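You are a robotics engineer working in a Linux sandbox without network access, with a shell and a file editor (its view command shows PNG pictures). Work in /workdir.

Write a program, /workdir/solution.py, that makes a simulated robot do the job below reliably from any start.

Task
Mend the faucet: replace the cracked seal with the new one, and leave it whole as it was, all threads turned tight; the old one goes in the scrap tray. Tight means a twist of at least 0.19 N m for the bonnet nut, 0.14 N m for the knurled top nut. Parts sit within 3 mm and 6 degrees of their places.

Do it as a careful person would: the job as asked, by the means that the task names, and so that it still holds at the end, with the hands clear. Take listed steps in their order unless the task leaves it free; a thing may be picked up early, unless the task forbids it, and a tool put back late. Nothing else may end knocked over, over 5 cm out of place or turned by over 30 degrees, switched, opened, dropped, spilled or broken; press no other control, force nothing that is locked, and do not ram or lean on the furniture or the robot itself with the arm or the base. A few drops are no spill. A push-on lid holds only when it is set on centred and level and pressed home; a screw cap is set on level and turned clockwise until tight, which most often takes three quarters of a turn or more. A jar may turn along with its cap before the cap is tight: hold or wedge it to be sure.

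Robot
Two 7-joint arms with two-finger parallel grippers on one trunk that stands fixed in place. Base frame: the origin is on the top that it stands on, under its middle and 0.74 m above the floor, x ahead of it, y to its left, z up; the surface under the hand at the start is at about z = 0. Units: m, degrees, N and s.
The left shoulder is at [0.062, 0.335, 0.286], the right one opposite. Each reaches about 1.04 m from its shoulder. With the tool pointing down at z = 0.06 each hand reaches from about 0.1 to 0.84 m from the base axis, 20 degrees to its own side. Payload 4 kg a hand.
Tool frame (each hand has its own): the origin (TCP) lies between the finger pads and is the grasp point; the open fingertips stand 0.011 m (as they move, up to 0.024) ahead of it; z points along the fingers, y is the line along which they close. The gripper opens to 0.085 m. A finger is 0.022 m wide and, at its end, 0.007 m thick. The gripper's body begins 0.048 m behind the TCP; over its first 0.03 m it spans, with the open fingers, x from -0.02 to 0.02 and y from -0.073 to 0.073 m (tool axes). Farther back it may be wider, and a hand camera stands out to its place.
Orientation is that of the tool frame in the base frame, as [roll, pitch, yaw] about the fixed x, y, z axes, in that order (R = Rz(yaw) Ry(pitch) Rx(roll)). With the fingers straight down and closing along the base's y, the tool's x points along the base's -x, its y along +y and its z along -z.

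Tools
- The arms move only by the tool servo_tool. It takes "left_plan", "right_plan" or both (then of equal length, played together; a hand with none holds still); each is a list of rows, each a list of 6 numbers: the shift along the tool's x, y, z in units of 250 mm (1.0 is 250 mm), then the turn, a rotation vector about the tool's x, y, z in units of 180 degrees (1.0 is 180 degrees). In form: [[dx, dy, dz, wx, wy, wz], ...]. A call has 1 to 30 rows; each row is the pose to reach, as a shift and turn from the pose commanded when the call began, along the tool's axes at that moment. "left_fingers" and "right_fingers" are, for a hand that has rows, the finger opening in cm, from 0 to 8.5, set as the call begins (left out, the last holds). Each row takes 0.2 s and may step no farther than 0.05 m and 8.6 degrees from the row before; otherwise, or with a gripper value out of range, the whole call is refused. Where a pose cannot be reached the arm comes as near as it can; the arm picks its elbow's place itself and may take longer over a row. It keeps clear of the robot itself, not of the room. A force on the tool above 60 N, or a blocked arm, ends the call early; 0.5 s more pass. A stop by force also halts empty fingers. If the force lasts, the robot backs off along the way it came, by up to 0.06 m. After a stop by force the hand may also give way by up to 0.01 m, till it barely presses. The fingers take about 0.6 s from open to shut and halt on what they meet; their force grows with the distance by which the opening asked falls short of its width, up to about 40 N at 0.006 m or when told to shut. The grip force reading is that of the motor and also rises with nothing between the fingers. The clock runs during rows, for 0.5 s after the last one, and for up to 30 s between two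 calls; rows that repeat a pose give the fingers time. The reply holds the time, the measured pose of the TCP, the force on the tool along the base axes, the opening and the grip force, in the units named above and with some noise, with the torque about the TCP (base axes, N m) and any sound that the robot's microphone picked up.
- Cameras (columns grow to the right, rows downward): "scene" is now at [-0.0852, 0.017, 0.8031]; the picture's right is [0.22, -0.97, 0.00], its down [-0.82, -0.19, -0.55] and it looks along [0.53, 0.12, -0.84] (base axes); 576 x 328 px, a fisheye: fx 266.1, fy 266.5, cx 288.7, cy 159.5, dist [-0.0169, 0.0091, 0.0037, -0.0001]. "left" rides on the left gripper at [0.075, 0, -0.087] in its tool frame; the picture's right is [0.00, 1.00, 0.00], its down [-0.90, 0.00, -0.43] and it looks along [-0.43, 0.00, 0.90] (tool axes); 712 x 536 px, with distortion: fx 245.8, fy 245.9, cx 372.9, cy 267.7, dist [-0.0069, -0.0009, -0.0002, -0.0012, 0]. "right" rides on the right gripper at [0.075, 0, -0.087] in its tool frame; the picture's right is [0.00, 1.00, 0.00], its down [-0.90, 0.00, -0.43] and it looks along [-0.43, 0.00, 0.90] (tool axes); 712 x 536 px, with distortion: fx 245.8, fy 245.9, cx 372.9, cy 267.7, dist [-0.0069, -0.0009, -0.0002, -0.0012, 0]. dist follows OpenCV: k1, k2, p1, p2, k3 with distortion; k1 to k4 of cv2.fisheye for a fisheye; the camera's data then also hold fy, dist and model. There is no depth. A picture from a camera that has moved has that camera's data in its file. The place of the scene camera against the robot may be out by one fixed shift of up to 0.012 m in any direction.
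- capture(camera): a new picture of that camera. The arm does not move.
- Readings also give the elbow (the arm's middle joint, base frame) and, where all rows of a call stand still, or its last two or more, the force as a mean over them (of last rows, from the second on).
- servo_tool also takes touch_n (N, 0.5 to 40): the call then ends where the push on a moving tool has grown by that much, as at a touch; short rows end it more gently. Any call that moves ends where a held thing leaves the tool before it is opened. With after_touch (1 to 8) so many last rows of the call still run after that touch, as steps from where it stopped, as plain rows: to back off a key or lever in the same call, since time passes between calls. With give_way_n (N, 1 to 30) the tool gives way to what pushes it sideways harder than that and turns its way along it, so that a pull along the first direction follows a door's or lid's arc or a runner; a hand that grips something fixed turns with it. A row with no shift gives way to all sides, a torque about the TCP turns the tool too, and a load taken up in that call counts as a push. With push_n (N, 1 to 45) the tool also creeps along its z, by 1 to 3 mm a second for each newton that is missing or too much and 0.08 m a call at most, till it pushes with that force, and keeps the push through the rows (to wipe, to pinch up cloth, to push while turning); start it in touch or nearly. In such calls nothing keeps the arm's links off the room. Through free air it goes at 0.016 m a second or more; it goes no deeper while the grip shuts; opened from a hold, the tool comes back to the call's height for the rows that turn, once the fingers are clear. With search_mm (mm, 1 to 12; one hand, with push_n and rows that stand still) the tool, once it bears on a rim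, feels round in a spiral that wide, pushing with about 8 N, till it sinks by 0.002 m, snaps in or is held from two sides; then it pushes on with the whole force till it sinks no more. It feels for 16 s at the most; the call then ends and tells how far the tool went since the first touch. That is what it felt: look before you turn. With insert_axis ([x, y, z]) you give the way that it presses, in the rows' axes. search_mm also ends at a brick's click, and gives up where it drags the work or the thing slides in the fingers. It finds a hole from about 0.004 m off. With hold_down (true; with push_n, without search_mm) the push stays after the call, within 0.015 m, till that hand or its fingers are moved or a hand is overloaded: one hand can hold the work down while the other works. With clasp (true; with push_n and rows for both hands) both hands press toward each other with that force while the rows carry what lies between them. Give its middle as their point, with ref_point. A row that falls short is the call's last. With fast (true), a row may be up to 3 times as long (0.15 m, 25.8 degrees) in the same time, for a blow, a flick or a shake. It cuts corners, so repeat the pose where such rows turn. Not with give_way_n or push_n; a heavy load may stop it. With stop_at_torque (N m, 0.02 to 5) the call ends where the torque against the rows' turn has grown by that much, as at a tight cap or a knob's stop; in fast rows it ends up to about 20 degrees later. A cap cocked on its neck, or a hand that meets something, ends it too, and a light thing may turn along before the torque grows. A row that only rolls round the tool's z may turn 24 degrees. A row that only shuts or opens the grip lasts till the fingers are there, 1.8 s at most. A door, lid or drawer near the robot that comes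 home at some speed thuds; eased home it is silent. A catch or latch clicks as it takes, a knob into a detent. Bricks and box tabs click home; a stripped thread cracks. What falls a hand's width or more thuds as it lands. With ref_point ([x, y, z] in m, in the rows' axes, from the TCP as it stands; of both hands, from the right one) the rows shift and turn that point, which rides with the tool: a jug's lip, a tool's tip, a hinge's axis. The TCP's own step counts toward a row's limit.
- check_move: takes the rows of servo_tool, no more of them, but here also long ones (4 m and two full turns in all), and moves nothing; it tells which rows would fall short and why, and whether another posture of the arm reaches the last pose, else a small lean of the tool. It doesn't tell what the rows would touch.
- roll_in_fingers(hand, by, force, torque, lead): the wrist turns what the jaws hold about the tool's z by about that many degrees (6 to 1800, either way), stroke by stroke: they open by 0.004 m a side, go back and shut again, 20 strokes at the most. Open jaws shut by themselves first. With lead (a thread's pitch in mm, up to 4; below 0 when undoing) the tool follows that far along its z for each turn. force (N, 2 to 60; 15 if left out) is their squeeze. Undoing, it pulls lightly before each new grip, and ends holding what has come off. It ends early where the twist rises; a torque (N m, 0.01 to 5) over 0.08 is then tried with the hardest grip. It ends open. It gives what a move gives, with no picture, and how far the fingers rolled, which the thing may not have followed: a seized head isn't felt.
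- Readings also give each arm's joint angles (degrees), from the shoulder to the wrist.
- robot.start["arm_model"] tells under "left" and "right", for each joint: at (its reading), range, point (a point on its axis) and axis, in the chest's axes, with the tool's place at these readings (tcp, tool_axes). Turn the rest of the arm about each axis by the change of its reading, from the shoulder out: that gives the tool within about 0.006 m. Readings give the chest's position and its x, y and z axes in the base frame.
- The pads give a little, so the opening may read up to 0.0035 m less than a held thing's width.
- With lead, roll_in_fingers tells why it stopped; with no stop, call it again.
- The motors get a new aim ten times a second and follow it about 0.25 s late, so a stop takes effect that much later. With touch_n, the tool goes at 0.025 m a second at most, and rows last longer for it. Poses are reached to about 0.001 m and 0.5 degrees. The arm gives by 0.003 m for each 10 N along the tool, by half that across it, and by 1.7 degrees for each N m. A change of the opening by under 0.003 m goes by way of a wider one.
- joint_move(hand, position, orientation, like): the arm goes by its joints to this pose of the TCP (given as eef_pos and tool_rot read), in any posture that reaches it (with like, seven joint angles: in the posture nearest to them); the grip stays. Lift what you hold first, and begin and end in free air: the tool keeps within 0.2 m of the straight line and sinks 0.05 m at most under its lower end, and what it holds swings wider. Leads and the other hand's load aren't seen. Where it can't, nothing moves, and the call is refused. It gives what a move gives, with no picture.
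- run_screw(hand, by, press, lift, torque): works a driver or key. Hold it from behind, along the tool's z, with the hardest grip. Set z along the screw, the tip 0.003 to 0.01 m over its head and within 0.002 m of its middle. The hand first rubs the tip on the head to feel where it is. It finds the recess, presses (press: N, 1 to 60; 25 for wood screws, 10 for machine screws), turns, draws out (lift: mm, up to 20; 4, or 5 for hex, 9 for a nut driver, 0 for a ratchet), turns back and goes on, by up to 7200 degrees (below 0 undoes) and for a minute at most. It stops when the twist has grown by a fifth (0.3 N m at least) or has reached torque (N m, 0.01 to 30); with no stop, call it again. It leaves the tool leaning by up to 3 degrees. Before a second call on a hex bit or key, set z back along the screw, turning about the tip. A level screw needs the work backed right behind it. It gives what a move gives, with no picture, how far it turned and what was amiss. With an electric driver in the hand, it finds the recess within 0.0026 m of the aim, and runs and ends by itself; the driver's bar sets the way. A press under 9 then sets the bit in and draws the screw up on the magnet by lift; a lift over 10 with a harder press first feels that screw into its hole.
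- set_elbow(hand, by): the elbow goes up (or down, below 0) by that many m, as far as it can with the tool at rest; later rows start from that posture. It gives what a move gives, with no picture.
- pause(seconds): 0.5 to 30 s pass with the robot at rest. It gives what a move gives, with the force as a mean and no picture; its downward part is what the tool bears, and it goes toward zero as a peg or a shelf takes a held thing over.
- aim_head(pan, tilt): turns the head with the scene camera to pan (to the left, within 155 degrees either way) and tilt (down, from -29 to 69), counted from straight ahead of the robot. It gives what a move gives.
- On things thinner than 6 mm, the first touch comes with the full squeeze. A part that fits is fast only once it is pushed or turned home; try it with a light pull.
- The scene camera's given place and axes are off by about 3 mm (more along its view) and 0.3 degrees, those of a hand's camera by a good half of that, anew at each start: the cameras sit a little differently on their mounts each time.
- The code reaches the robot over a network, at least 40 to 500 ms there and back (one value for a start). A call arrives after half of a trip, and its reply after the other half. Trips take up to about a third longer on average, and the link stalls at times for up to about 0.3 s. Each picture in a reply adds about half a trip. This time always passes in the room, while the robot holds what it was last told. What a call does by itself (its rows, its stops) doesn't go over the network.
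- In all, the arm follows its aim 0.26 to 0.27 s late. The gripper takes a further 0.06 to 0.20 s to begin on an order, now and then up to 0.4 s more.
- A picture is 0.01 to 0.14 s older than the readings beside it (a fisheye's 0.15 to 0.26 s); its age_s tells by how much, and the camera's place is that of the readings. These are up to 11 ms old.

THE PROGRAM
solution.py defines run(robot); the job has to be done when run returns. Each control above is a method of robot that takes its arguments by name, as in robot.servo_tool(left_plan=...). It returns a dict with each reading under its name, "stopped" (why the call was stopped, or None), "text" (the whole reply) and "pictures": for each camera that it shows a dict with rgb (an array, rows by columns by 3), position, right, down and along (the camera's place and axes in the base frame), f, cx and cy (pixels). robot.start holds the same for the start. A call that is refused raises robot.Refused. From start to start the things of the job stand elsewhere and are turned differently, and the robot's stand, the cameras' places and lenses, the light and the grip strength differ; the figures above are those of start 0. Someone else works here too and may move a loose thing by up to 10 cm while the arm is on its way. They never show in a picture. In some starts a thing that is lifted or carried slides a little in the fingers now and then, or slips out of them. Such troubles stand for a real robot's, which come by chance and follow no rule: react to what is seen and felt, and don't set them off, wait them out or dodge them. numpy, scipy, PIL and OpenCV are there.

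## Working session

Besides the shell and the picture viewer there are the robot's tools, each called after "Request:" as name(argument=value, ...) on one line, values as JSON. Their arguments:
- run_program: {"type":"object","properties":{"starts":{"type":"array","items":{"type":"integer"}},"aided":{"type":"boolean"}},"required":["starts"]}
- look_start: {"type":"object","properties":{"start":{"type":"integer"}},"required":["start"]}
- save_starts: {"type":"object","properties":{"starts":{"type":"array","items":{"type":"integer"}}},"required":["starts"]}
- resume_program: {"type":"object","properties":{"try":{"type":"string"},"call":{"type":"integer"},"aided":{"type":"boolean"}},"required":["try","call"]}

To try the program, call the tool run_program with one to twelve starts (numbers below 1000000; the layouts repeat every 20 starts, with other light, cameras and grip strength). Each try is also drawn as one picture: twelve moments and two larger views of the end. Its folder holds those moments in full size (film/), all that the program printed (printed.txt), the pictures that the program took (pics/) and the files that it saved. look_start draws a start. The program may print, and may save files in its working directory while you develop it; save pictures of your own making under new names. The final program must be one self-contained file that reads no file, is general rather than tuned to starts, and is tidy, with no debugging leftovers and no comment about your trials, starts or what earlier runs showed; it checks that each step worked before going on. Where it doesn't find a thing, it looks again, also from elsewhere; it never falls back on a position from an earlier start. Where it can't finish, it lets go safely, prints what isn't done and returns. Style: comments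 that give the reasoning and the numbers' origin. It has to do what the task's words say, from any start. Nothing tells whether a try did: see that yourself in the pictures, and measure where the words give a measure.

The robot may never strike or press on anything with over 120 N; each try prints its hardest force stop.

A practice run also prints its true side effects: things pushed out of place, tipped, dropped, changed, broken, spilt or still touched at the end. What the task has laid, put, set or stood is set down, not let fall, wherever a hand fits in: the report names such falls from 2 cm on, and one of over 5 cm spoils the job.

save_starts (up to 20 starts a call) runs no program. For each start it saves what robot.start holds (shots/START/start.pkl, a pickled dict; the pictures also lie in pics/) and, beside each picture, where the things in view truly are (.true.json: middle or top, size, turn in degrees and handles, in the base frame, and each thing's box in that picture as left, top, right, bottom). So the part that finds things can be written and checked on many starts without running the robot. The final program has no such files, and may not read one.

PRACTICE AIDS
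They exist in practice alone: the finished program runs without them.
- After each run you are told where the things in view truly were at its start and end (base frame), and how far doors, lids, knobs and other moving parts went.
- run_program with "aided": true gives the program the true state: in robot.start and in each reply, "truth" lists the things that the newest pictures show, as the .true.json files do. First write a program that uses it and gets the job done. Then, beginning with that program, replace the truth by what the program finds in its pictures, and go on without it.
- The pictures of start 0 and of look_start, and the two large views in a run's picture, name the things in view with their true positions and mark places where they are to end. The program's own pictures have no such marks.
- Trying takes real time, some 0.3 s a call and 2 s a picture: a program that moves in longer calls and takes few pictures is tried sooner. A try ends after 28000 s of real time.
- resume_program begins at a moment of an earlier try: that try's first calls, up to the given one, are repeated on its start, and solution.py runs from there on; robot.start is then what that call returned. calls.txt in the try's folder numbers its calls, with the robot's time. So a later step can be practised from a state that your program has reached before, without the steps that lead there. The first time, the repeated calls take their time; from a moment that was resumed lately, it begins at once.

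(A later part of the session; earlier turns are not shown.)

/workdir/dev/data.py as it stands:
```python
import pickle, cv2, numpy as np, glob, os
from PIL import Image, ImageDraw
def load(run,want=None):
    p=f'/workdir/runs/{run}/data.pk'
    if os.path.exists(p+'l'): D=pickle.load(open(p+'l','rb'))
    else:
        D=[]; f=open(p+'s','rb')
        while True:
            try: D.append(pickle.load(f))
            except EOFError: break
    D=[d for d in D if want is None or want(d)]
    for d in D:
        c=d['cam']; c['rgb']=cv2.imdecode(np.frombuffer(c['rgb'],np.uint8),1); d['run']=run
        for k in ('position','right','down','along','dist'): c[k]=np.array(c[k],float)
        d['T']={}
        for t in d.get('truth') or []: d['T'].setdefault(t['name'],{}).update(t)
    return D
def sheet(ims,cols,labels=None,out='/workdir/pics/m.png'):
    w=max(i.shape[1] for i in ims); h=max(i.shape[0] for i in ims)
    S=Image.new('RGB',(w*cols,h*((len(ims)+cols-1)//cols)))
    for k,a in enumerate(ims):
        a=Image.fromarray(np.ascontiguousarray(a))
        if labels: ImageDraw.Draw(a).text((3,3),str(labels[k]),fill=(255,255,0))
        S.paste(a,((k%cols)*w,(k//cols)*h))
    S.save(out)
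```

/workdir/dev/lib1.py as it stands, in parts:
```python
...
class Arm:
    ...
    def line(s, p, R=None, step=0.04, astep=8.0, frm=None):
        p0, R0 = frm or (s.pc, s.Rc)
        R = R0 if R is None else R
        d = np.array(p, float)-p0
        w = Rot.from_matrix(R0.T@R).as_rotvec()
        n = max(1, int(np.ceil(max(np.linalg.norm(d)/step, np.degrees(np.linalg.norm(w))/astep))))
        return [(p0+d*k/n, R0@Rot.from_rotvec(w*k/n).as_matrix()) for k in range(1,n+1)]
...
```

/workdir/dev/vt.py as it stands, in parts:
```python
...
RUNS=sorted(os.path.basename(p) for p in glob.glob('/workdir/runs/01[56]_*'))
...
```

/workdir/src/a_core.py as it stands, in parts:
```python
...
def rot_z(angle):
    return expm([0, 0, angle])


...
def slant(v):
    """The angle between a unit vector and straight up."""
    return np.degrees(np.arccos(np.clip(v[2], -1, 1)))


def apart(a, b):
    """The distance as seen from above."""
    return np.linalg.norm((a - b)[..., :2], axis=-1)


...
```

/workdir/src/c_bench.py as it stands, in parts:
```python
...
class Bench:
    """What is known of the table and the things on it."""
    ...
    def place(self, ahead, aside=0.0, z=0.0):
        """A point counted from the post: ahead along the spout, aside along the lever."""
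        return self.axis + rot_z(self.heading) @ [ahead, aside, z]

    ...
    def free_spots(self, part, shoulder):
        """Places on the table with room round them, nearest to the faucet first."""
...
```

```bash
cd /workdir; cat > /tmp/w3.py <<'EOF'
exec(open('/workdir/dev/vt.py').read())
ims=[];lb=[];seen=set()
for run in RUNS:
    k=int(run.split('start')[1])%20
    if k in seen: continue
    seen.add(k)
    T={}
    for d in load(run,lambda d:d['tag'] in('scene','high','v45','v135','v225','v315')): T.update(d['T'])
    b=Bench(); b.axis,b.heading,b.tray,b.outline,b.others,seal,_=pickle.load(open(f'/tmp/sv_{run}.pk','rb'))
    if k==4: print(slant(seal[1][:,2]))
    im=np.zeros((300,260,3),np.uint8); px=lambda p:(int(130-p[1]*200),int(250-p[0]*200))
    for x,y,r,h in b.others: cv2.circle(im,px((x,y)),int(r*200),(0,0,int(min(255,80+600*h))),-1)
    cv2.polylines(im,[np.array([px(p) for p in b.outline])],True,(0,255,0))
    l=T['faucet leaflet']; cv2.polylines(im,[np.array([px(np.array(l['centre'])+rot_z(l['yaw'])@[x*.21,y*.0965,0]) for x,y in((1,1),(1,-1),(-1,-1),(-1,1))])],True,(255,255,255))
    cv2.line(im,px(b.place(-0.15)),px(b.place(0.15)),(200,200,200),3); cv2.circle(im,px(seal[0]),5,(255,0,0),1); cv2.circle(im,px(b.tray[0]),10,(255,255,0),1)
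    b.parts['new seal'].pose=seal
    t=time.time(); sp=b.free_spots(b.parts['dome'],np.array([0.062,0.335,0.286])); t=time.time()-t
    for i,s in enumerate(sp): cv2.circle(im,px(s),1,(255,0,255) if i<30 else (90,60,0),-1)
    ims.append(im); lb.append(f'{k} {t:.1f}s')
sheet(ims,5,lb)
EOF
python3 /tmp/w3.py
```

```text
Traceback (most recent call last):
  File "/tmp/w3.py", line 17, in <module>
    t=time.time(); sp=b.free_spots(b.parts['dome'],np.array([0.062,0.335,0.286])); t=time.time()-t
                      ~~~~~~~~~~~~^^^^^^^^^^^^^^^^^^^^^^^^^^^^^^^^^^^^^^^^^^^^^^^
  File "<string>", line 236, in free_spots
  File "<string>", line 81, in apart
ValueError: operands could not be broadcast together with shapes (2401,3) (4,) 
```

View /workdir/pics/m.png

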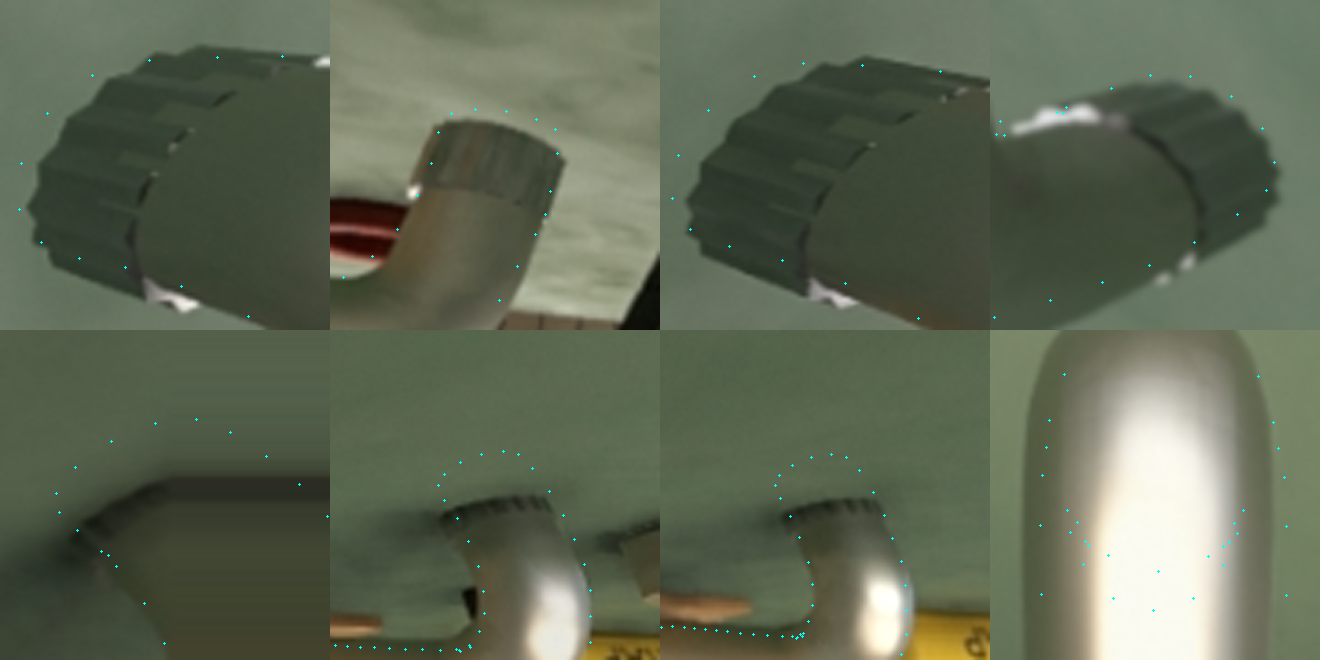

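```bash
cd /workdir; sed -i 's/return np.linalg.norm((a - b)\[..., :2\], axis=-1)/return np.linalg.norm(a[..., :2] - b[..., :2], axis=-1)/' src/a_core.py; python3 /tmp/w3.py
```

```text
3.9519559567638565
```

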